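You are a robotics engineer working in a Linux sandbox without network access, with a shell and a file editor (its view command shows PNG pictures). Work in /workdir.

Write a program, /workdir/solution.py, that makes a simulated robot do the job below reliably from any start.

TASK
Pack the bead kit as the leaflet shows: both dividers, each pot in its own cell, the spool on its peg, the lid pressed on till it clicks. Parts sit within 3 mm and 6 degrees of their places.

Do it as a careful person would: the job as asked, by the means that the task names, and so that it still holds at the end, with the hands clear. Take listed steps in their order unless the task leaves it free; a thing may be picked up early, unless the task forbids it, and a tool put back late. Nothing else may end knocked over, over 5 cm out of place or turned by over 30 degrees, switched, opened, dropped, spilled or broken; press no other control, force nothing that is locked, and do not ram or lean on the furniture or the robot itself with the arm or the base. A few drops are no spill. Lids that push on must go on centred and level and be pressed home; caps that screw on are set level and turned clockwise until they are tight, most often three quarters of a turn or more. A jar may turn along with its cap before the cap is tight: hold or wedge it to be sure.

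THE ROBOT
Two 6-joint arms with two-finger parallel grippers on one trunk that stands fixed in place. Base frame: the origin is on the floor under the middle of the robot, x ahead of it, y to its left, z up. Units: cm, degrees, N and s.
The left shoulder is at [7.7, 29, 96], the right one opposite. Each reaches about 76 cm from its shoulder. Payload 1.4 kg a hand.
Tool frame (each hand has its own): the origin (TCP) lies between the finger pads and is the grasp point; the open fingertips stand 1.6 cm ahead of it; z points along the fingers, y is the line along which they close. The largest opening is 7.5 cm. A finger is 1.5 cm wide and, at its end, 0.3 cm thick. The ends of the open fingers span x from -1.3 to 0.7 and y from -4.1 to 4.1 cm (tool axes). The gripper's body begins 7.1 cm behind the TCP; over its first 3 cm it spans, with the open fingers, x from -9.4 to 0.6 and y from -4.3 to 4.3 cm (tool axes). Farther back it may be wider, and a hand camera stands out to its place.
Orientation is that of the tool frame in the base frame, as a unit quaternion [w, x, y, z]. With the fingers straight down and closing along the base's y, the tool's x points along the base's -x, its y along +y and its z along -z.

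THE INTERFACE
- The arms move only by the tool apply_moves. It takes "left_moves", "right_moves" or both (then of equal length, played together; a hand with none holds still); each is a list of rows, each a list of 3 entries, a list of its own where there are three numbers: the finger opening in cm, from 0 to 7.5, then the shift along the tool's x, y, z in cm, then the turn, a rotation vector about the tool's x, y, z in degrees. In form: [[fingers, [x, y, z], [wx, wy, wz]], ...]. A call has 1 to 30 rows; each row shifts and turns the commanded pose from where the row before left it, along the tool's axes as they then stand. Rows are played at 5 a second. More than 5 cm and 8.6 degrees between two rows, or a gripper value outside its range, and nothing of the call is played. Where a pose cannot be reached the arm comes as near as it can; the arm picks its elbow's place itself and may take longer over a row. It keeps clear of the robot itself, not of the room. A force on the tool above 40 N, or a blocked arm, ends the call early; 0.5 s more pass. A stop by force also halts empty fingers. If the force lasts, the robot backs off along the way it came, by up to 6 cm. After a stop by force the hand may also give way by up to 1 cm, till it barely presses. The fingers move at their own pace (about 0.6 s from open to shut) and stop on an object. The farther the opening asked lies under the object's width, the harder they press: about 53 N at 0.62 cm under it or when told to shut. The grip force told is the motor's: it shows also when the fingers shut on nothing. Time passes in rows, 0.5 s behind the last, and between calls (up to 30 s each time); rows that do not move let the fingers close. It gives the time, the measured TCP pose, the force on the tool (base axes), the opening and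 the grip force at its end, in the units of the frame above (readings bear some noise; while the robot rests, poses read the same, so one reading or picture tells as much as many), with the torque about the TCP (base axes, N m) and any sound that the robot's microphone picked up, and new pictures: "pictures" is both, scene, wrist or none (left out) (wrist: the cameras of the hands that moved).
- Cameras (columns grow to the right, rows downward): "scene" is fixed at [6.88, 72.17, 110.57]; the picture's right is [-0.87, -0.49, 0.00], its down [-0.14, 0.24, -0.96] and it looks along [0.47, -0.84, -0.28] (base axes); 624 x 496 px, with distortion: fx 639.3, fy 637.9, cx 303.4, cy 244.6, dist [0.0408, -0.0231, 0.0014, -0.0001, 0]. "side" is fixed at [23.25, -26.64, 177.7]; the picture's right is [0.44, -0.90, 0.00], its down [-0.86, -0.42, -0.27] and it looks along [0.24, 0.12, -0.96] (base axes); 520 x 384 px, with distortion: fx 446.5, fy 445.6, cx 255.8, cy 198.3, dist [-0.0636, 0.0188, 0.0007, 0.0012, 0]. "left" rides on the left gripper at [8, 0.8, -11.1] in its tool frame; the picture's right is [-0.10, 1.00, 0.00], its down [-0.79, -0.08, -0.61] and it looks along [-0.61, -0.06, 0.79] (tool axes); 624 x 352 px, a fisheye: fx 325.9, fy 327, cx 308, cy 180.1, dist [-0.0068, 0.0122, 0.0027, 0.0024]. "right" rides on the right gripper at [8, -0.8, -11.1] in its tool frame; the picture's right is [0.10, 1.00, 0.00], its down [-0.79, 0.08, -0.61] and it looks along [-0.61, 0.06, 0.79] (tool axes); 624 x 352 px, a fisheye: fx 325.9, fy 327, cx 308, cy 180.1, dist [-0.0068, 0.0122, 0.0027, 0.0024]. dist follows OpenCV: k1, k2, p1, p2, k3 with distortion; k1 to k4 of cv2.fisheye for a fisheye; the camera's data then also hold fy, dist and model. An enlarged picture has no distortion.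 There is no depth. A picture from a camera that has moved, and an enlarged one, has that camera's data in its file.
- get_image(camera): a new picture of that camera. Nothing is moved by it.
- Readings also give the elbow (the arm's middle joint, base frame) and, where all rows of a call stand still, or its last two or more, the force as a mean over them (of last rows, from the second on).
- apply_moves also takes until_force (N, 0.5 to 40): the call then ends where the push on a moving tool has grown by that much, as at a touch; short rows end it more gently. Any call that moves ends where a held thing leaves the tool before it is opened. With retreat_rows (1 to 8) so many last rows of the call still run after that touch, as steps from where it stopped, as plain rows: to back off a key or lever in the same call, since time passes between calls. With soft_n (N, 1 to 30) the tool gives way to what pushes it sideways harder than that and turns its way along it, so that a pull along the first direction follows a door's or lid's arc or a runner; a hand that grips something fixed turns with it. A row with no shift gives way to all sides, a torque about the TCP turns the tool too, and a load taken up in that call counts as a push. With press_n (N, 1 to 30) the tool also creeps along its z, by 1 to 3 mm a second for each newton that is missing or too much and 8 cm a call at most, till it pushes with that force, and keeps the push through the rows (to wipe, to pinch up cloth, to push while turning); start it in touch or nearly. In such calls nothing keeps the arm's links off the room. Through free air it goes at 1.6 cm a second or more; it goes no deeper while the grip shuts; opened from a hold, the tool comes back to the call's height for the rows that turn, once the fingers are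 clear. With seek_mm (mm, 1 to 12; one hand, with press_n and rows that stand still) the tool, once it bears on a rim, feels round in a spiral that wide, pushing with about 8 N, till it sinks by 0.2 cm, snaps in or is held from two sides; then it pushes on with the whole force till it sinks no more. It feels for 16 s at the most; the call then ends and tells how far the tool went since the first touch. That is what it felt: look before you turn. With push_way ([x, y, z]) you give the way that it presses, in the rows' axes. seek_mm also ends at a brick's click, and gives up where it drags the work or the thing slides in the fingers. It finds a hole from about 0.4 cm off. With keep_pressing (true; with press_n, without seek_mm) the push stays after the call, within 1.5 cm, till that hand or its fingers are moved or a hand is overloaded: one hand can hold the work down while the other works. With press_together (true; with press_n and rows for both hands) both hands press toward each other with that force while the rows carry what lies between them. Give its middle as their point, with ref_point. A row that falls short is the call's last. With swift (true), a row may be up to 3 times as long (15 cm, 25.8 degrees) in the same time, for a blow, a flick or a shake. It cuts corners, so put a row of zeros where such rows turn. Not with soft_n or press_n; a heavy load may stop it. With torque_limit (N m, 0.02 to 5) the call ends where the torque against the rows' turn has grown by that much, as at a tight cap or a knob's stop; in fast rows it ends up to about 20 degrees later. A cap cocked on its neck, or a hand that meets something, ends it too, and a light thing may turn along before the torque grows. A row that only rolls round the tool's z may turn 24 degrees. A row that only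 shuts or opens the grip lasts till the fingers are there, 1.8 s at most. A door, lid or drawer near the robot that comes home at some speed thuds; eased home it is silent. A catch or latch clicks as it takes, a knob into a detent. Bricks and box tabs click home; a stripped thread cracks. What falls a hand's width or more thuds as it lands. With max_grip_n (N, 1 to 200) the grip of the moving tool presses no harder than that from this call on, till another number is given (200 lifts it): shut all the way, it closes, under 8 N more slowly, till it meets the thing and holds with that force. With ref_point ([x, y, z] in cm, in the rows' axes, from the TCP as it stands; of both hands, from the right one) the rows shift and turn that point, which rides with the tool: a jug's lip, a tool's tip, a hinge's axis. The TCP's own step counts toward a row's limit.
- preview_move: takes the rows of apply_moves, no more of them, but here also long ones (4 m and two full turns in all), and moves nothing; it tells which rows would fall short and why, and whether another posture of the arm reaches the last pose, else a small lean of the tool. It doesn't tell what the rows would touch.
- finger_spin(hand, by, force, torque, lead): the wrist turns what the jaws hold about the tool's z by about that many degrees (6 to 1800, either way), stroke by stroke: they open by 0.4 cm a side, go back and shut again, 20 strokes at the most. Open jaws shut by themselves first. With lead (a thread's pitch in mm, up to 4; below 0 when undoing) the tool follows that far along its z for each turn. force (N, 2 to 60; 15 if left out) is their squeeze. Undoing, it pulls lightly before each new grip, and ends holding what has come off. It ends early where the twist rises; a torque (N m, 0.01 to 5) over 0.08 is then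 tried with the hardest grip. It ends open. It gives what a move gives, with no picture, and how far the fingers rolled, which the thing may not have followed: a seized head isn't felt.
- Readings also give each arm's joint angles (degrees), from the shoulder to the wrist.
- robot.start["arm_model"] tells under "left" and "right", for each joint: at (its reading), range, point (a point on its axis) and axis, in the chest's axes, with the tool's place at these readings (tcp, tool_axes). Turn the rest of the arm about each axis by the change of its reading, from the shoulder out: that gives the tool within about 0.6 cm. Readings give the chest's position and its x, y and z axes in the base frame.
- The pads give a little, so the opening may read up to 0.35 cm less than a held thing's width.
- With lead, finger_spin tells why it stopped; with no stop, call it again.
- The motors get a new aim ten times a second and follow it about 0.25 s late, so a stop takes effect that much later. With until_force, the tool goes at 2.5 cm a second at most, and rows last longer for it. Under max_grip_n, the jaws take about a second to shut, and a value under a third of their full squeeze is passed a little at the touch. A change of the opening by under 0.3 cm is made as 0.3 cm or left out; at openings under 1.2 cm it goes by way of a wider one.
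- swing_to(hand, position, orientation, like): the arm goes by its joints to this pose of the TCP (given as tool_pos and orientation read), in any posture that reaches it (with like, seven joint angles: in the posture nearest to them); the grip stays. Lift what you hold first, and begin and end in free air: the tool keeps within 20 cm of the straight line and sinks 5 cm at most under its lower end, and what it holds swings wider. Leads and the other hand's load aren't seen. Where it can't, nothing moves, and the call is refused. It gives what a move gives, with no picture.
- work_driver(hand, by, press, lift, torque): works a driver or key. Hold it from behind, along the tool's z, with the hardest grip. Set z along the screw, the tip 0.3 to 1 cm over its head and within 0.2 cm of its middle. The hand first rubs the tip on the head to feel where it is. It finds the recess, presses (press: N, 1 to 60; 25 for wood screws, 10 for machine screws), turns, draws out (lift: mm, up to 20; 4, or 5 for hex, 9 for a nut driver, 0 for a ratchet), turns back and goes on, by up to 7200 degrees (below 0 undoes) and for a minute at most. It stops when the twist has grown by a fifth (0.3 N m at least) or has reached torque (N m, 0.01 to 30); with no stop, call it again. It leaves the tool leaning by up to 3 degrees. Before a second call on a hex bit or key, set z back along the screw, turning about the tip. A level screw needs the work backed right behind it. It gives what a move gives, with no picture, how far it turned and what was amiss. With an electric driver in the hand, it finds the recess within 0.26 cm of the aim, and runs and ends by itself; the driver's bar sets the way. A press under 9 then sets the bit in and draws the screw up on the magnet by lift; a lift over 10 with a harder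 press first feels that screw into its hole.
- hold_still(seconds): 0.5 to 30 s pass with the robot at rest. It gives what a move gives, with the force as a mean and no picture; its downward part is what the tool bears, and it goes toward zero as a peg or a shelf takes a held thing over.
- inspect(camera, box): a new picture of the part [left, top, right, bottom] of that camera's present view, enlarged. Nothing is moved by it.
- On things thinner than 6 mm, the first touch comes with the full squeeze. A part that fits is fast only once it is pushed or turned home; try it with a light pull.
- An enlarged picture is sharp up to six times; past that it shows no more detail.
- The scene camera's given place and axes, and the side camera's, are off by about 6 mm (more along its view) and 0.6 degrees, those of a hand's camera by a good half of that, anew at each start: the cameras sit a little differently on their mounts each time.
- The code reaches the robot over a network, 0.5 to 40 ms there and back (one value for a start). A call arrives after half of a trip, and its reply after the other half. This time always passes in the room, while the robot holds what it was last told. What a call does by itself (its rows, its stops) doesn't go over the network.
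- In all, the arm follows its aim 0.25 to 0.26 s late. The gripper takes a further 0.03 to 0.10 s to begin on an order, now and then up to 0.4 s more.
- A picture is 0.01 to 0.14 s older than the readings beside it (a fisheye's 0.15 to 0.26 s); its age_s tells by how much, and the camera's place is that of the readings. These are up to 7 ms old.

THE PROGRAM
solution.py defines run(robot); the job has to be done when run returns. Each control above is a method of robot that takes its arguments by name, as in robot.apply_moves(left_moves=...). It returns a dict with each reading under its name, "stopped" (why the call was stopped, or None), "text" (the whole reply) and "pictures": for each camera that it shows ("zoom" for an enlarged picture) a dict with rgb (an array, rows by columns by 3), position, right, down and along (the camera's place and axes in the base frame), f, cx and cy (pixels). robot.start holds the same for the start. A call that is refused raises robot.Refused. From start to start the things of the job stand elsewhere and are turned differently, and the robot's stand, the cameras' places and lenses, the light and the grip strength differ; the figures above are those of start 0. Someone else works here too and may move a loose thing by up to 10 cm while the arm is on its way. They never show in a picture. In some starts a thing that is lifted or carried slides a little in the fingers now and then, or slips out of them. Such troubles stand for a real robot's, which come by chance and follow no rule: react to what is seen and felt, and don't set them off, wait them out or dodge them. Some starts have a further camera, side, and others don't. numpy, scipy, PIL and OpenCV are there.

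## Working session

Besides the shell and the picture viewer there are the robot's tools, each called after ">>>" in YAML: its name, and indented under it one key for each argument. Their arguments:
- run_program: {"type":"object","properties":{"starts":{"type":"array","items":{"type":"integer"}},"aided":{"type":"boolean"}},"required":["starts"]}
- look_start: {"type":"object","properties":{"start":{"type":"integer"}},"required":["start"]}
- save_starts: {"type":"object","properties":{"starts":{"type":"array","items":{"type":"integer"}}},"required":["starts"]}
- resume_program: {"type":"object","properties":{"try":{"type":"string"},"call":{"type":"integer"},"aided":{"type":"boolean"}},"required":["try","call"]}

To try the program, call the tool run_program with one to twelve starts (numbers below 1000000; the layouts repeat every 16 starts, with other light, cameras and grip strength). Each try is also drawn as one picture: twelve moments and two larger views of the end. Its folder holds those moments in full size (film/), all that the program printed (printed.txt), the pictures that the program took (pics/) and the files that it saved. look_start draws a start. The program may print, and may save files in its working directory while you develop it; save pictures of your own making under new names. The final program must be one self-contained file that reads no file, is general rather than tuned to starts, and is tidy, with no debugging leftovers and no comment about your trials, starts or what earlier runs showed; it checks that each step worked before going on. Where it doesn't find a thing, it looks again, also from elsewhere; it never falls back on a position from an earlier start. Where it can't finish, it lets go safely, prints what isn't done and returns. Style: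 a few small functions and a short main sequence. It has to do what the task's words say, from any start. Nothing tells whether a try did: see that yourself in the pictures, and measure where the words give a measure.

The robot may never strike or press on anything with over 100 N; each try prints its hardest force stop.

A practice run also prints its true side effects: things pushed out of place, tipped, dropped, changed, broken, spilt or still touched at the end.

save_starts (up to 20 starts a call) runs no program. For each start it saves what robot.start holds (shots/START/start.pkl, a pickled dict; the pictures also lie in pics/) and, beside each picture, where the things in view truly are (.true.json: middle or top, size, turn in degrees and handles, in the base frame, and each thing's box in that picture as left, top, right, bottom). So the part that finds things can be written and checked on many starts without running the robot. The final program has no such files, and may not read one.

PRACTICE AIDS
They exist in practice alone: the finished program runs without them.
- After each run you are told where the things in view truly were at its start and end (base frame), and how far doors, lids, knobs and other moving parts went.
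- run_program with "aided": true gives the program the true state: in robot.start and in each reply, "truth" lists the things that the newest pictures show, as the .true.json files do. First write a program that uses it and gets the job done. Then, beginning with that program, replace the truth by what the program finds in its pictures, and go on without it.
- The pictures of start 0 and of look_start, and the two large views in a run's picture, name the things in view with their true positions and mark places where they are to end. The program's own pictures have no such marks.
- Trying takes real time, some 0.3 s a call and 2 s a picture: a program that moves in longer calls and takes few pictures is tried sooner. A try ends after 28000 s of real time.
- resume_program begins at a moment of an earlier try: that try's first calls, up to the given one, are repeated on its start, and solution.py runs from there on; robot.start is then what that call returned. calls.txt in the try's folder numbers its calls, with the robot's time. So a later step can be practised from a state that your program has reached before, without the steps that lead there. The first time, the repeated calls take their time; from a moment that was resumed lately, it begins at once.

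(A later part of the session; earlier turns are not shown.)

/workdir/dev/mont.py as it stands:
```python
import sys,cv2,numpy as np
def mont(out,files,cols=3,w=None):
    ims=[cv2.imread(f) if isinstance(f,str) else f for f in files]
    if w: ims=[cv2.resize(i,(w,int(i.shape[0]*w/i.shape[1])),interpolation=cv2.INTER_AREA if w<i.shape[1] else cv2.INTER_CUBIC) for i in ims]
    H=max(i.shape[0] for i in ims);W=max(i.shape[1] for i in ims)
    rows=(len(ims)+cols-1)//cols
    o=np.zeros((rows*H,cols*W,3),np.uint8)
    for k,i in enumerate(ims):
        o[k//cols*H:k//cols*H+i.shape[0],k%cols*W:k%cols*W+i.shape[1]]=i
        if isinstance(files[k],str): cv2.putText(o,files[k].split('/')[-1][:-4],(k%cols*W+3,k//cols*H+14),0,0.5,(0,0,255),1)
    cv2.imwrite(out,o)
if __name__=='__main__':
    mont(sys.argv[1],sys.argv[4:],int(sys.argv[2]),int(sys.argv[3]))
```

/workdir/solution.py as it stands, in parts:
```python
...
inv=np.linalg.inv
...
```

View /workdir/dev/a.png

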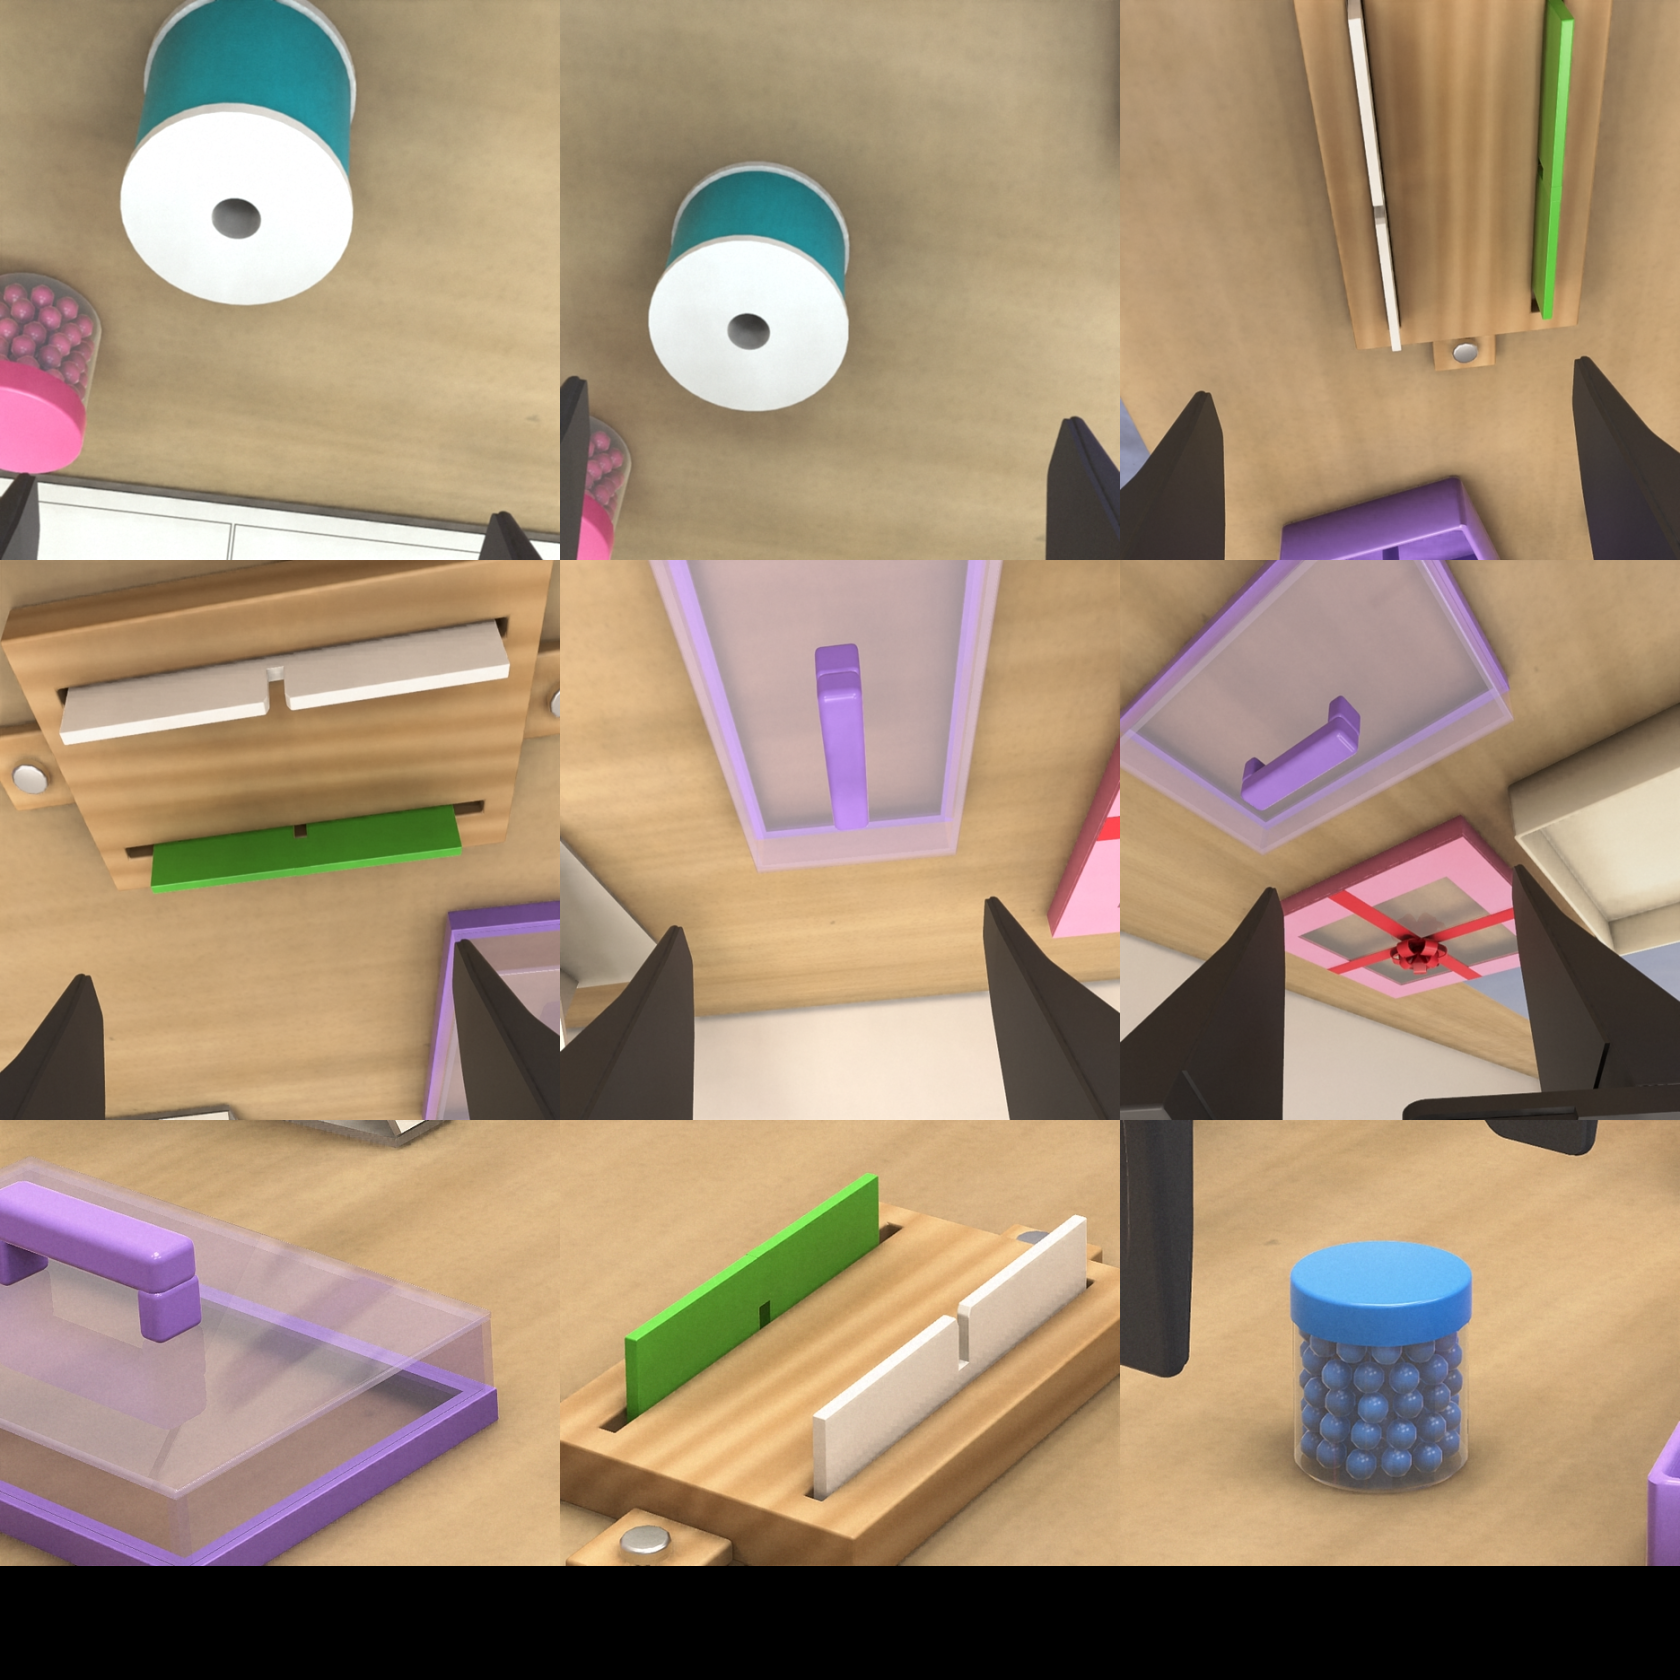

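```bash
mkdir -p /workdir/src && cd /workdir && cat > src/a_geom.py <<'E'
"""Packs the bead kit: long divider, short divider, four pots, spool, lid.

Lengths are in cm and angles in degrees. A pose is a 4 x 4 matrix. A thing's own frame lies in the
middle of its underside; the case's x runs from the peg to the pots.
"""
import cv2
import numpy as np
from numpy.linalg import inv, norm
from scipy.optimize import least_squares


class Trouble(Exception):
    """A step did not work."""


# ---------------------------------------------------------------- geometry

def pose(x=0.0, y=0.0, z=0.0, rx=0.0, ry=0.0, rz=0.0):
    """The pose with this shift and rotation vector."""
    T = np.eye(4)
    T[:3, :3] = cv2.Rodrigues(np.radians([rx, ry, rz], dtype=float))[0]
    T[:3, 3] = x, y, z
    return T


def six(T):
    """Shift and rotation vector of a pose."""
    R = T[:3, :3]
    sine = np.array([R[2, 1] - R[1, 2], R[0, 2] - R[2, 0], R[1, 0] - R[0, 1]]) / 2
    angle = np.arctan2(norm(sine), (np.trace(R) - 1) / 2)
    turn = sine * angle / max(norm(sine), 1e-12) if angle < 3 else cv2.Rodrigues(R.copy())[0].ravel()
    return np.r_[T[:3, 3], np.degrees(turn)]


def place(T, points):
    return np.asarray(points) @ T[:3, :3].T + T[:3, 3]


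def yaw_of(T):
    return np.degrees(np.arctan2(T[1, 0], T[0, 0]))


def wrap(angle, period=360):
    return (angle + period / 2) % period - period / 2


def tool(x, y, z, yaw, pitch=0.0):
    """A tool pose with level jaws: the fingers point down, and by pitch toward the heading yaw."""
    return pose(x, y, z, rz=yaw) @ pose(ry=180 - pitch)


def prism(length, width, bottom, top, radius=0.01, x=0.0):
    """Corner points of an upright box with rounded sides; a cylinder if the radius is half the width."""
    count = 3 + int(4 * radius)
    angle = np.radians(np.concatenate([np.linspace(a, a + 90, count) for a in (0, 90, 180, 270)]))
    corner = np.repeat([[1, 1], [-1, 1], [-1, -1], [1, -1]], count, axis=0)
    xy = corner * [length / 2 - radius, width / 2 - radius] + radius * np.c_[np.cos(angle), np.sin(angle)]
    return np.vstack([np.c_[xy + [x, 0], np.full(len(xy), z)] for z in (bottom, top)])
E
cat > src/c_arm.py <<'E'


# ---------------------------------------------------------------- the arms

JOINTS = [0, 1, 3, 4, 5, 6]
SHOULDER = 1
BREAKAWAY = np.array([0.6, 1.1, 1.0, 0.8, 0.7, 0.7])
SHAKE = [2, -1.7, 1.4, -1.2, 1, -0.85, 0.7, -0.55, 0.4, -0.25, 0]


class Arm:
    """Moves one arm by its joints. Poses are true poses: the joint readings plus their offsets."""

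    def __init__(self, robot, side):
        model, chest = robot.start['arm_model'][side], robot.start['chest position']
        self.robot, self.side = robot, side
        self.at, self.axes = np.array(model['at'])[JOINTS], np.array(model['axis'])[JOINTS]
        self.axes /= norm(self.axes, axis=1, keepdims=True)
        self.pivots = np.array(model['point'])[JOINTS] + chest
        self.low, self.high = (np.array(model['range'])[JOINTS] + [3, -3]).T
        self.low[2] = 14
        self.rest = pose(*np.add(model['tcp'], chest))
        self.rest[:3, :3] = cv2.Rodrigues(cv2.Rodrigues(np.array(model['tool_axes']).T)[0])[0]
        self.base = self.pivots[0, :2]
        self.offset, self.sag, self.opening = np.zeros(6), np.zeros(6), 7.5
        self.pulse = 1.1 * BREAKAWAY
        self.note(robot.start)
        self.aim = self.q.copy()

    def chain(self, q):
        """The tool's pose at these joint angles, and its shift and turn for a degree of each joint."""
        T, axes, pivots = np.eye(4), [], []
        for axis, pivot, angle in zip(self.axes, self.pivots, q - self.at):
            axes.append(T[:3, :3] @ axis)
            pivots.append(place(T, pivot))
            turn = pose(0, 0, 0, *axis * angle)
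            turn[:3, 3] = pivot - turn[:3, :3] @ pivot
            T = T @ turn
        T = T @ self.rest
        return T, np.vstack([np.radians(np.cross(axes, T[:3, 3] - pivots)).T, np.transpose(axes)])

    def pose_at(self, q):
        return self.chain(q + self.offset)[0]

    @property
    def pose(self):
        return self.pose_at(self.q)

    def bearing(self, point):
        return np.degrees(np.arctan2(point[1] - self.base[1], point[0] - self.base[0]))

    def solve(self, goal, q=None):
        """The joint readings that come nearest to a pose, and how far they stay from it."""
        if q is None:
            q = np.array([self.axes[0, 2] * self.bearing(goal[:3, 3]), 40, 80, 50, 90, 0])
        weight = np.array([1, 1, 1, 0.35, 0.35, 0.35])
        for _ in range(40):
            T, slope = self.chain(q + self.offset)
            miss, slope = weight * gap(T, goal), weight[:, None] * slope
            if norm(miss) < 0.005:
                break
            step = np.linalg.solve(slope.T @ slope + 1e-4 * np.eye(6), slope.T @ miss)
            q = np.clip(q + step * min(1, 20 / abs(step).max()), self.low, self.high)
        return q, norm(miss)

    def reaches(self, *goals):
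        return all(self.solve(goal)[1] < 0.05 for goal in goals)

    def note(self, reply):
        """Takes in a reply; the tool's pose sharpens the rounded joint readings."""
        q = np.array(reply[self.side + '_joint angles'])[JOINTS]
        w, *v = reply[self.side + '_orientation']
        read = pose(*reply[self.side + '_tool_pos'], *np.multiply(v, 2 * np.degrees(np.arctan2(norm(v), w)) / norm(v)))
        T, slope = self.chain(q)
        sure = np.array([100, 100, 100, 25, 25, 25])
        self.q = q + np.linalg.lstsq(np.vstack([slope * sure[:, None], 30 * np.eye(6)]),
                                     np.r_[gap(T, read) * sure, np.zeros(6)], rcond=None)[0]
        self.width, self.reply = reply[self.side + '_gripper_width'], reply

    def play(self, aims, **options):
        """Sends the motors through these joint angles, a row for each."""
        for first in range(0, len(aims), 30):
            rows, before = [], self.chain(self.aim)[0]
            for self.aim in aims[first:first + 30]:
                after = self.chain(self.aim)[0]
                step, before = six(inv(before) @ after), after
                rows.append([self.opening, step[:3].tolist(), step[3:].tolist()])
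            self.note(self.robot.apply_moves(**{self.side + '_moves': rows}, pictures='none', **options))

    def line(self, goal, pace=2.5):
        """The aims that take the tool straight to a pose, starting and ending gently."""
        start, end = self.aim - self.sag, self.solve(goal)[0]
        a, b = self.pose_at(start)[:3, 3], self.pose_at(end)[:3, 3]
        count = int(max(norm(b - a) / pace, abs(end - start).sum() / 9, abs(end - start).max() / 4.5)) + 2
        aims = []
        for share in np.cumsum(np.r_[0.5, np.ones(count - 2), 0.5]) / (count - 1):
            q = start + share * (end - start)
            T = self.pose_at(q)
            T[:3, 3] = a + share * (b - a)
            aims.append(self.solve(T, q)[0] + self.sag)
        return aims

    def move(self, goal, pace=2.5):
        self.play(self.line(goal, pace))

    def settle(self, goal, pace=1.5):
        """Goes to a pose and ends with a dying shake, which frees the joints from their friction."""
        aims = self.line(goal, pace)
        self.play(aims + [aims[-1] + size * BREAKAWAY * [1, 1, -1, 1, 1, 1] for size in SHAKE])
        self.sag += 0.6 * (self.aim - self.q - self.sag)

    def sinking(self, goal):
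        """What the shoulder alone needs to bring the tool to a pose's height, and the miss it leaves."""
        T, slope = self.chain(self.q + self.offset)
        miss = gap(T, goal)
        turn = miss[2] / slope[2, SHOULDER]
        slope = slope - np.outer(slope[:, SHOULDER], slope[2]) / slope[2, SHOULDER]
        T = self.pose_at(self.q + turn * np.eye(6)[SHOULDER])
        return turn, gap(T, goal)[[0, 1, 5]], slope[[0, 1, 5], 3:]

    def line_up(self, goal, within):
        """Taps the wrist joints until the shoulder alone would lower the tool through a pose."""
        for _ in range(25):
            _, miss, slope = self.sinking(goal)
            need = np.linalg.solve(slope, miss)
            size = abs(need) * norm(slope * [[1], [1], [0.1]], axis=0)
            if size.max() < within:
                return True
            need, before = np.r_[0, 0, 0, need * (size > within)], self.q
            self.play([before + self.sag + np.sign(need) * self.pulse + need, before + self.sag])
            share = (self.q - before) / np.where(need, need, np.inf)
            self.pulse *= np.where(need == 0, 1, np.where(share < 0.3, 1.1, np.where(share > 1.4, 0.88, 1)))
        return False


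def gap(T, goal):
    """Shift and turn, in base axes, from one pose to another."""
    return np.r_[goal[:3, 3] - T[:3, 3], six(goal @ inv(T))[3:]]
E
cat > dev/x1.py <<'E'


import pickle
np.set_printoptions(precision=2,suppress=True,linewidth=200,floatmode='fixed',sign=' ')
def run(robot):
    out=open('out.txt','w');D=[]
    P=lambda *a:print(*a,file=out,flush=True)
    a=Arm(robot,'left');b=Arm(robot,'right');b.move(tool(26,-42,98,0))
    op=a.play
    def play(aims,**k):
        q0=a.q;aim0=a.aim;op(aims,**k);D.append(dict(q0=q0,aim0=aim0,aims=np.array(aims),q=a.q,sag=a.sag.copy(),F=a.reply['left_contact_force'],t=a.reply['time'],stopped=a.reply['stopped']))
    a.play=play
    rng=np.random.default_rng(int(abs(a.q[0])*10))
    for k in range(14):
        g=tool(40+rng.uniform(-3,3),rng.uniform(-3,5),88,-41+rng.uniform(-80,80),10)
        a.move(pose(z=5)@g);a.settle(pose(z=.6)@g);e=gap(a.pose,pose(z=.6)@g)
        n=len(D);ok=a.line_up(g,.025);t,m,_=a.sinking(g)
        P('settle',e,'sag',a.sag,'n',len(D)-n,ok,'miss',m,'pulse',a.pulse[3:])
        q=a.q;sh=np.eye(6)[1];n=[2,4,8][k%3]
        a.play([q+a.sag+sh*(0.6+(t+.8)*s) for s in np.linspace(0,1,n+1)[1:]])
        P('   down',n,round(t,2),a.q-q,'miss',a.sinking(g)[1])
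    pickle.dump(D,open('D.pkl','wb'))
E
cat src/a_geom.py src/c_arm.py dev/x1.py > solution.py; python3 -c "
import pickle,time
exec(open('solution.py').read())
class R: start=pickle.load(open('shots/0/start.pkl','rb'))
for s in ('left','right'):
  a=Arm(R,s);print(a.q,six(a.pose),a.base)
  t=time.time();print(a.solve(tool(40,0,80,-40,10)),a.solve(tool(70,0,80,-40,10)),time.time()-t);print(tool(0,0,0,0,30))
  t=time.time();print(len(a.line(tool(50,0,80,40,20))),time.time()-t)
"
```

```text
[ 31.20  16.30  89.61  74.12  90.51  31.30] [ 31.26  12.16  96.34  -0.17 179.76   0.69] [  5.99  29.97]
(array([ 41.34,  48.90,  75.58,  45.52,  90.24,   1.32]), np.float64(0.004467857542459908)) (array([ 25.45, 100.05,  14.00,  85.00,  87.62, -14.49]), np.float64(34.56992663908354)) 0.009723901748657227
[[-0.87  0.00  0.50  0.00]
 [ 0.00  1.00  0.00  0.00]
 [-0.50  0.00 -0.87  0.00]
 [ 0.00  0.00  0.00  1.00]]
22 0.017126798629760742
[-37.95   4.48 104.10  71.10  90.59 -37.70] [  24.62  -48.18   96.17   -0.39 -179.89    1.04] [  5.99 -30.03]
(array([ 39.66,  48.54,  75.97,  53.68,  99.84,  79.51]), np.float64(0.0012755629317823256)) (array([ 23.88,  99.89,  14.00,  85.00,  98.55,  63.93]), np.float64(32.657675069956454)) 0.008645772933959961
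[[-0.87  0.00  0.50  0.00]
 [ 0.00  1.00  0.00  0.00]
 [-0.50  0.00 -0.87  0.00]
 [ 0.00  0.00  0.00  1.00]]
28 0.02453470230102539
```

```bash
cd /workdir && python3 - <<'E'
s=open('src/c_arm.py').read()
s=s.replace("""            aims.append(self.solve(T, q)[0] + self.sag)
""","""            straight, miss = self.solve(T, q)
            aims.append((straight if miss < 0.05 else q) + self.sag)
""")
open('src/c_arm.py','w').write(s)
E
cat src/a_geom.py src/c_arm.py dev/x1.py > solution.py
```

```text
(no output)
```

>>> run_program:
  starts: [0,3,21]

```text
start 0: the program ran to its end; ended at 253 s after 173 calls; force stops 0; side effects: none; picture: runs/009_start0/film.png
truly, at the start (base frame, cm): purple bead case middle [41.4, -5.7, 75.5], turned -75.0 degrees; long divider middle [41.7, 18.5, 75.8], turned -90.0 degrees; short divider middle [46.7, 18.5, 75.8], turned -90.0 degrees; pink bead pot middle [60.4, -25.6, 76.1], turned -76.0 degrees; yellow bead pot middle [68.0, -34.4, 76.1], turned 159.0 degrees; blue bead pot middle [52.1, -0.5, 76.1], turned 0.0 degrees; orange bead pot middle [47.6, -31.4, 76.1], turned -56.0 degrees; elastic cord spool middle [52.2, -20.7, 76.0], turned -84.0 degrees; clear case lid middle [61.3, 28.1, 76.7], turned 179.0 degrees
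truly, at the end (base frame, cm): purple bead case middle [41.4, -5.7, 75.5], turned -75.0 degrees; long divider middle [41.7, 18.5, 75.8], turned -90.0 degrees; short divider middle [46.7, 18.5, 75.8], turned -90.0 degrees; pink bead pot middle [60.4, -25.6, 76.1], turned -76.0 degrees; yellow bead pot middle [68.0, -34.4, 76.1], turned 159.0 degrees; blue bead pot middle [52.1, -0.5, 76.1], turned 0.0 degrees; orange bead pot middle [47.6, -31.4, 76.1], turned -56.0 degrees; elastic cord spool middle [52.2, -20.7, 76.0], turned -84.0 degrees; clear case lid middle [61.3, 28.1, 76.7], turned 179.0 degrees; leaflet middle [76.9, -8.0, 87.3], turned -87.0 degrees

start 3: the program ran to its end; ended at 217 s after 153 calls; force stops 0; side effects: none; picture: runs/009_start3/film.png
truly, at the start (base frame, cm): purple bead case middle [47.2, 1.9, 75.5], turned -122.0 degrees; long divider middle [41.7, 23.5, 75.8], turned -90.0 degrees; short divider middle [46.7, 23.5, 75.8], turned -90.0 degrees; pink bead pot middle [45.1, -18.4, 76.1], turned 68.0 degrees; yellow bead pot middle [42.0, -25.3, 76.1], turned 5.0 degrees; blue bead pot middle [53.7, -23.6, 76.1], turned 95.0 degrees; orange bead pot middle [44.4, -39.0, 76.1], turned -68.0 degrees; elastic cord spool middle [35.8, -34.4, 76.0], turned -3.0 degrees; clear case lid middle [63.0, 11.2, 76.7], turned 96.0 degrees
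truly, at the end (base frame, cm): purple bead case middle [47.2, 1.9, 75.5], turned -122.0 degrees; long divider middle [41.7, 23.5, 75.8], turned -90.0 degrees; short divider middle [46.7, 23.5, 75.8], turned -90.0 degrees; pink bead pot middle [45.1, -18.4, 76.1], turned 68.0 degrees; yellow bead pot middle [42.0, -25.3, 76.1], turned 5.0 degrees; blue bead pot middle [53.7, -23.6, 76.1], turned 95.0 degrees; orange bead pot middle [44.4, -39.0, 76.1], turned -68.0 degrees; elastic cord spool middle [35.8, -34.4, 76.0], turned -3.0 degrees; clear case lid middle [63.0, 11.2, 76.7], turned 96.0 degrees; leaflet middle [82.1, 0.0, 87.3], turned -90.0 degrees

start 21: the program ran to its end; ended at 221 s after 147 calls; force stops 0; side effects: none; picture: runs/009_start21/film.png
truly, at the start (base frame, cm): purple bead case middle [49.6, 4.3, 75.5], turned -15.0 degrees; long divider middle [46.7, 33.5, 75.8], turned -90.0 degrees; short divider middle [51.7, 33.5, 75.8], turned -90.0 degrees; pink bead pot middle [50.6, -19.9, 76.1], turned 101.0 degrees; yellow bead pot middle [56.0, -29.3, 76.1], turned 41.0 degrees; blue bead pot middle [48.9, -10.3, 76.1], turned -66.0 degrees; orange bead pot middle [70.3, 13.7, 76.1], turned 39.0 degrees; elastic cord spool middle [61.8, -10.4, 76.0], turned -160.0 degrees; clear case lid middle [69.7, 40.5, 76.7], turned 73.0 degrees; gift box middle [50.2, 65.5, 76.0], turned -90.0 degrees
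truly, at the end (base frame, cm): purple bead case middle [49.6, 4.3, 75.5], turned -15.0 degrees; long divider middle [46.7, 33.5, 75.8], turned -90.0 degrees; short divider middle [51.7, 33.5, 75.8], turned -90.0 degrees; pink bead pot middle [50.6, -19.9, 76.1], turned 101.0 degrees; yellow bead pot middle [56.0, -29.3, 76.1], turned 41.0 degrees; blue bead pot middle [48.9, -10.3, 76.1], turned -66.0 degrees; orange bead pot middle [70.3, 13.7, 76.1], turned 39.0 degrees; elastic cord spool middle [61.8, -10.4, 76.0], turned -160.0 degrees; clear case lid middle [69.7, 40.5, 76.7], turned 73.0 degrees
```

```bash
cd /workdir; cat runs/009_start0/out.txt; grep -v down runs/009_start3/out.txt | cut -c1-150| head -8; python3 - <<'E'
import pickle,numpy as np,glob
np.set_printoptions(precision=2,suppress=True,linewidth=200,floatmode='fixed',sign=' ')
for f in sorted(glob.glob('runs/009*/D.pkl')):
    D=pickle.load(open(f,'rb'))
    for j in (3,4,5):
        R=np.array([[(d['aims'][0]-d['aims'][1])[j],(d['q']-d['q0'])[j]] for d in D if len(d['aims'])==2 and abs((d['aims'][0]-d['aims'][1])[j])>0 and (d['aims'][0]-d['aims'][1])[1]==0])
        for sg in (1,-1):
            r=R[R[:,0]*sg>0]*sg;r=r[np.argsort(r[:,0])]
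            print(f[9:16],j,sg,' '.join('%.2f:%.2f'%tuple(x) for x in r[::max(1,len(r)//12)]))
E
```

```text
settle [ 0.08  0.01  0.23 -0.07 -0.29 -0.06] sag [-0.01 -0.14 -0.09  0.07  0.07 -0.06] n 23 True miss [-0.03 -0.00  0.10] pulse [ 0.88  0.66  0.77]
   down 2 1.06 [ 0.10  1.73 -0.10  0.10 -0.00  0.03] miss [ 0.02  0.05  0.17]
settle [-0.01 -0.00  0.06 -0.03 -0.00  0.08] sag [-0.01 -0.18 -0.10  0.11  0.07 -0.01] n 2 True miss [ 0.03 -0.02  0.11] pulse [ 1.06  0.66  0.77]
   down 4 0.84 [ 0.07  1.33 -0.28  0.22 -0.00  0.02] miss [ 0.06  0.03  0.17]
settle [ 0.05  0.05 -0.11 -0.12 -0.04  0.23] sag [-0.07 -0.34  0.35 -0.26  0.04  0.07] n 1 True miss [-0.02  0.01 -0.01] pulse [ 1.06  0.66  0.77]
   down 8 0.92 [-0.01  1.58 -0.52  0.18  0.04  0.05] miss [-0.09  0.05 -0.08]
settle [-0.05  0.08  0.07  0.04  0.26 -0.26] sag [-0.13 -0.35  0.27 -0.07 -0.05 -0.14] n 10 True miss [ 0.01  0.01 -0.06] pulse [ 0.99  0.63  0.75]
   down 2 0.7 [-0.06  1.17 -0.02 -0.08 -0.03 -0.05] miss [-0.05  0.01 -0.08]
settle [-0.07 -0.11 -0.12  0.12 -0.07  0.04] sag [-0.01 -0.27  0.29 -0.16  0.05 -0.01] n 13 True miss [-0.00 -0.02  0.01] pulse [ 0.56  0.63  0.75]
   down 4 0.75 [ 0.03  1.18  0.17 -0.20  0.04 -0.04] miss [-0.01 -0.00  0.08]
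settle [ 0.04 -0.06 -0.02 -0.16  0.05 -0.07] sag [-0.03 -0.18  0.17 -0.18 -0.04 -0.07] n 11 True miss [ 0.01  0.01  0.01] pulse [ 0.63  0.56  0.75]
   down 8 1.03 [-0.09  1.74 -0.00 -0.08  0.06  0.01] miss [-0.08 -0.03 -0.10]
settle [-0.11 -0.01  0.07  0.05  0.09 -0.15] sag [ 0.03 -0.25  0.19 -0.08 -0.06 -0.10] n 14 True miss [-0.03 -0.01  0.02] pulse [ 0.95  0.65  0.75]
   down 2 0.06 [-0.02  0.16  0.17  0.01 -0.06 -0.05] miss [ 0.02 -0.05  0.06]
settle [ 0.07 -0.09 -0.09 -0.02 -0.16  0.15] sag [ 0.07 -0.15  0.17 -0.22  0.00  0.03] n 6 True miss [ 0.01 -0.02  0.02] pulse [ 1.05  0.56  0.75]
   down 4 0.99 [-0.08  1.57  0.05 -0.14 -0.07  0.00] miss [-0.04 -0.03 -0.06]
settle [ 0.05 -0.07  0.20 -0.31 -0.05  0.13] sag [ 0.04 -0.20 -0.03 -0.13 -0.10  0.09] n 1 True miss [-0.01 -0.02  0.15] pulse [ 1.05  0.56  0.75]
   down 8 0.49 [-0.04  0.72 -0.01 -0.12 -0.15  0.04] miss [-0.03  0.03  0.09]
settle [-0.03  0.11 -0.09  0.18  0.04 -0.02] sag [ 0.02 -0.25  0.18 -0.21 -0.04  0.05] n 7 True miss [ 0.02 -0.00  0.09] pulse [ 0.69  0.74  0.75]
   down 2 1.05 [ 0.04  1.82 -0.33  0.25 -0.01 -0.02] miss [ 0.03  0.03  0.15]
settle [ 0.11 -0.03 -0.01 -0.07 -0.10 -0.09] sag [-0.01 -0.18  0.06 -0.24 -0.05 -0.03] n 1 True miss [ 0.02 -0.01 -0.10] pulse [ 0.69  0.81  0.75]
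   down 4 0.84 [-0.03  1.45 -0.29 -0.15  0.01 -0.01] miss [-0.14  0.08 -0.13]
settle [-0.12  0.10 -0.13 -0.01  0.36  0.26] sag [-0.06 -0.21  0.28 -0.28 -0.17  0.08] n 2 True miss [ 0.01 -0.01  0.08] pulse [ 0.69  0.81  0.58]
   down 8 1.08 [ 0.04  1.58 -0.17  0.09  0.08  0.00] miss [-0.01  0.01  0.11]
settle [ 0.05  0.05  0.01  0.01 -0.18  0.06] sag [-0.09 -0.29  0.40 -0.40 -0.11  0.08] n 15 True miss [-0.02  0.00 -0.13] pulse [ 0.67  0.63  0.58]
   down 2 0.78 [ 0.16  1.07  0.08 -0.29  0.04 -0.00] miss [-0.03  0.14  0.03]
settle [-0.02  0.04 -0.07  0.09  0.17  0.02] sag [-0.12 -0.22  0.39 -0.35 -0.13  0.06] n 24 True miss [ 0.01  0.03 -0.04] pulse [ 0.57  1.05  0.58]
   down 4 1.19 [-0.00  2.03 -0.08  0.09 -0.03 -0.02] miss [ 0.02  0.03 -0.01]
settle [ 0.11 -0.10  0.09 -0.24 -0.23  0.11] sag [-0.01 -0.00 -0.11 -0.08 -0.01  0.06] n 11 True miss [-0.01  0.01  0.09] pulse [ 0.88  0.82  0.77]
settle [-0.10  0.00  0.27 -0.07 -0.11 -0.15] sag [ 0.05 -0.30  0.08 -0.05 -0.00  0.03] n 11 True miss [ 0.01  0.00 -0.12] pulse [ 0.64  0.79  0.77]
settle [ 0.00  0.00 -0.07  0.03  0.15 -0.04] sag [ 0.03 -0.20 -0.01  0.02 -0.05 -0.01] n 5 True miss [ 0.03 -0.00  0.03] pulse [ 0.64  0.96  0.77]
settle [ 0.01  0.09 -0.23  0.00  0.11  0.06] sag [-0.04 -0.29  0.48 -0.32 -0.10 -0.04] n 8 True miss [-0.00 -0.02 -0.03] pulse [ 0.90  0.85  0.77]
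settle [-0.03 -0.03  0.22 -0.01 -0.05 -0.08] sag [ 0.00 -0.38  0.33 -0.11 -0.08 -0.05] n 2 True miss [ 0.00  0.03  0.01] pulse [ 0.87  0.74  0.77]
settle [ 0.07 -0.12 -0.09 -0.04 -0.14  0.06] sag [ 0.05 -0.25  0.22 -0.21 -0.04  0.04] n 6 True miss [ 0.02 -0.03  0.12] pulse [ 0.85  0.74  0.77]
settle [ 0.07 -0.05 -0.06  0.12 -0.10 -0.03] sag [ 0.08 -0.11  0.06 -0.19  0.05  0.03] n 15 True miss [-0.01  0.00  0.09] pulse [ 0.82  0.79  0.77]
settle [-0.02  0.09  0.17  0.02 -0.00  0.06] sag [ 0.05 -0.25  0.07 -0.06  0.06  0.03] n 20 True miss [ 0.01 -0.01  0.02] pulse [ 0.95  0.65  0.77]
start0/ 3 1 0.57:-0.20 0.59:-0.04 0.64:-0.24 0.69:0.25 0.72:0.23 0.73:0.04 0.75:0.12 0.76:-0.01 0.77:0.03 0.83:0.16 0.90:0.02 0.94:0.29 0.97:0.39 0.98:0.30 1.03:0.42 1.20:0.01
start0/ 3 -1 0.61:-0.23 0.74:0.45 0.84:0.18 0.90:0.09 0.96:0.08 1.02:0.37 1.06:0.02 1.12:0.23 1.17:-0.01 1.21:0.42 1.28:0.08 1.37:0.09 1.47:0.51
start0/ 4 1 0.66:0.14 0.75:0.18 0.77:-0.01 0.80:0.20 0.85:0.22 0.86:-0.02 0.90:0.20 0.90:0.16 0.94:0.10 0.96:0.22 1.04:0.30 1.11:-0.04 1.23:0.10 1.44:0.24
start0/ 4 -1 0.72:0.38 0.78:0.19 0.79:0.22 0.82:0.11 0.83:0.12 0.86:0.11 0.87:0.26 0.90:0.30 0.93:0.12 0.97:0.31 1.09:0.27 1.18:0.19 1.30:0.22
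start0/ 5 1 0.97:0.17 0.98:0.30 1.00:0.19 1.00:0.45
start0/ 5 -1 0.88:0.32 1.04:-0.00 1.05:0.31 1.12:0.17
start21 3 1 0.42:0.37 0.49:0.13 0.58:0.09 0.61:-0.01 0.68:0.19 0.70:0.11 0.77:0.28 0.82:0.19 0.90:0.07 1.04:0.38 1.24:-0.30 1.39:0.55 1.44:0.47 1.53:-0.42 1.63:0.26 2.14:0.16
start21 3 -1 0.53:0.18 0.63:-0.07 0.69:0.45 0.72:0.19 0.80:0.47 0.81:0.22 0.84:0.21 0.92:0.23 0.94:-0.19 0.97:0.22 1.00:0.26 1.05:0.42 1.08:-0.03 1.20:0.08 1.36:0.29
start21 4 1 0.83:0.12 0.87:0.25 0.88:0.14 0.90:-0.01 0.92:0.15 0.93:0.08 0.99:0.24 1.02:0.15 1.03:0.46 1.05:0.23 1.09:0.23 1.10:0.36 1.12:0.07 1.16:0.63 1.21:0.15 1.25:0.32 1.33:0.57
start21 4 -1 0.74:0.02 0.82:0.01 0.88:0.19 0.92:0.10 0.95:0.08 0.99:0.10 1.02:0.12 1.04:0.17 1.06:0.31 1.10:0.21 1.12:0.09 1.15:0.13 1.29:0.15
start21 5 1 0.88:0.11 0.89:0.14 1.05:0.27
start21 5 -1 0.97:0.36
start3/ 3 1 0.65:-0.00 0.71:0.68 0.80:-0.01 0.88:-0.16 0.90:0.34 0.93:0.06 0.95:0.28 1.01:0.05 1.04:0.10 1.12:0.51 1.19:0.00 1.30:-0.19 1.39:0.19
start3/ 3 -1 0.66:-0.06 0.74:0.13 0.83:0.18 0.88:-0.11 0.91:0.40 0.93:0.33 0.96:0.20 0.98:-0.01 1.02:0.71 1.08:0.16 1.25:0.61 1.33:0.44 1.44:0.09
start3/ 4 1 0.78:0.09 0.85:0.02 0.89:-0.06 0.96:0.15 0.98:0.28 1.00:0.22 1.04:0.10 1.08:0.16 1.10:0.02 1.11:0.21 1.18:0.19 1.22:0.24 1.31:0.25
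start3/ 4 -1 0.78:0.05 0.87:0.11 0.88:0.10 0.91:0.15 0.94:0.03 0.97:0.04 0.98:-0.01 0.99:0.37 1.00:0.00 1.01:0.14 1.02:0.25 1.05:0.10 1.08:0.23 1.12:0.38 1.13:0.09 1.15:0.27 1.25:0.22 1.34:0.44
start3/ 5 1 0.98:0.23 1.06:0.21
start3/ 5 -1 
```

```bash
cd /workdir && cat > src/b_vision.py <<'E'


# ---------------------------------------------------------------- the kit

TABLE = 74.0
WOOD = (180, 150, 105)
OTHER, HIDDEN, PURPLE, WHITE, GREEN, TEAL, PINK, YELLOW, BLUE, ORANGE = range(10)
COLOURS = {  # hue from, hue to, saturation from, saturation to, least brightness
    WHITE: (-30, 200, 0.0, 0.27, 165), PURPLE: (254, 300, 0.14, 1, 60), GREEN: (70, 125, 0.35, 1, 60),
    TEAL: (150, 188, 0.4, 1, 45), PINK: (-32, 2, 0.3, 1, 90), YELLOW: (41, 66, 0.52, 1, 110),
    BLUE: (194, 222, 0.36, 1, 80), ORANGE: (14, 31, 0.56, 1, 110)}
CONTENTS = (WHITE, GREEN, TEAL, PINK, YELLOW, BLUE, ORANGE)


# ---------------------------------------------------------------- pictures

def white_balance(rgb):
    """The gains that give the table top its standard colour."""
    hue, saturation, value = cv2.split(cv2.cvtColor(np.float32(rgb), cv2.COLOR_RGB2HSV))
    wood = (abs(hue - 36) < 19) & (abs(saturation - 0.45) < 0.22) & (value > 70)
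    return np.float32(WOOD / np.median(rgb[wood], axis=0))


class View:
    """A picture, the colour class of each pixel, and the pose of the camera that took it."""

    def __init__(self, picture, camera, gains):
        self.picture, self.camera = picture, camera
        self.rgb = cv2.GaussianBlur(np.float32(picture['rgb']) * gains, (0, 0), 0.7)
        hue, saturation, value = cv2.split(cv2.cvtColor(self.rgb, cv2.COLOR_RGB2HSV))
        self.classes = np.zeros(hue.shape, np.uint8)
        for colour, (first, last, pale, deep, dim) in COLOURS.items():
            self.classes[((hue - first) % 360 < last - first) & (saturation >= pale) & (saturation <= deep)
                         & (value > dim)] = colour
        self.classes[(value < 85) & (value * saturation < 30)] = HIDDEN

    def pixels(self, points):
        return project(self.picture, place(inv(self.camera), points))

    def classes_at(self, pixels):
        return cv2.remap(self.classes, np.float32(pixels), None, cv2.INTER_NEAREST,
                         borderMode=cv2.BORDER_CONSTANT, borderValue=HIDDEN)


def project(lens, points):
    """Pixels of points that are given in the camera's frame."""
    off_axis = norm(points[..., :2], axis=-1, keepdims=True) + 1e-9
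    angle = np.arctan2(off_axis, points[..., 2:])
    if lens.get('model') == 'fisheye':
        radius = angle * np.polyval([*lens['dist'][::-1], 1], angle ** 2)
    else:
        radius = np.tan(np.minimum(angle, 1.55))
    return points[..., :2] / off_axis * radius * [lens['f'], lens.get('fy', lens['f'])] + [lens['cx'], lens['cy']]
E
cat > dev/lib.py <<'E'
import sys,glob,json,pickle,time,os;sys.path.insert(0,'/workdir/dev')
for f in sorted(glob.glob('/workdir/src/*.py')): exec(compile(open(f).read(),f,'exec'))
from mont import mont
np.set_printoptions(precision=2,suppress=True,linewidth=200,floatmode='fixed',sign=' ')
PAL=np.uint8([[120,120,120],[0,0,0],[200,60,150],[255,255,255],[0,200,0],[130,130,0],[180,100,255],[0,255,255],[255,120,0],[0,120,255]])
def campose(p):
    T=np.eye(4);T[:3,:3]=cv2.Rodrigues(cv2.Rodrigues(np.array([p['right'],p['down'],p['along']]).T)[0])[0];T[:3,3]=p['position'];return T
def bgr(v): return np.clip(v.rgb[:,:,::-1],0,255).astype(np.uint8).copy()
E
cat > dev/t9.py <<'E'
from lib import *
ims=[]
for s in (0,2,4,7,9,12,13,15):
    st=pickle.load(open(f'shots/{s}/start.pkl','rb'));p=st['pictures']['left' if s%2==0 else 'right']
    v=View(p,campose(p),white_balance(p['rgb']));ims+=[bgr(v),PAL[v.classes]]
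mont('dev/a.png',ims,4,500)
L=pickle.load(open('runs/006_start0/log.pkl','rb'));st=pickle.load(open(f'shots/0/start.pkl','rb'));ims=[]
for i in (0,5,12,16,18,20,22,27):
    p=L[i]['pic'];v=View(p,campose(p),white_balance(st['pictures'][L[i]['cam']]['rgb']));ims+=[bgr(v),PAL[v.classes]]
mont('dev/b.png',ims,6,320)
E
python3 dev/t9.py
```

```text
(no output)
```

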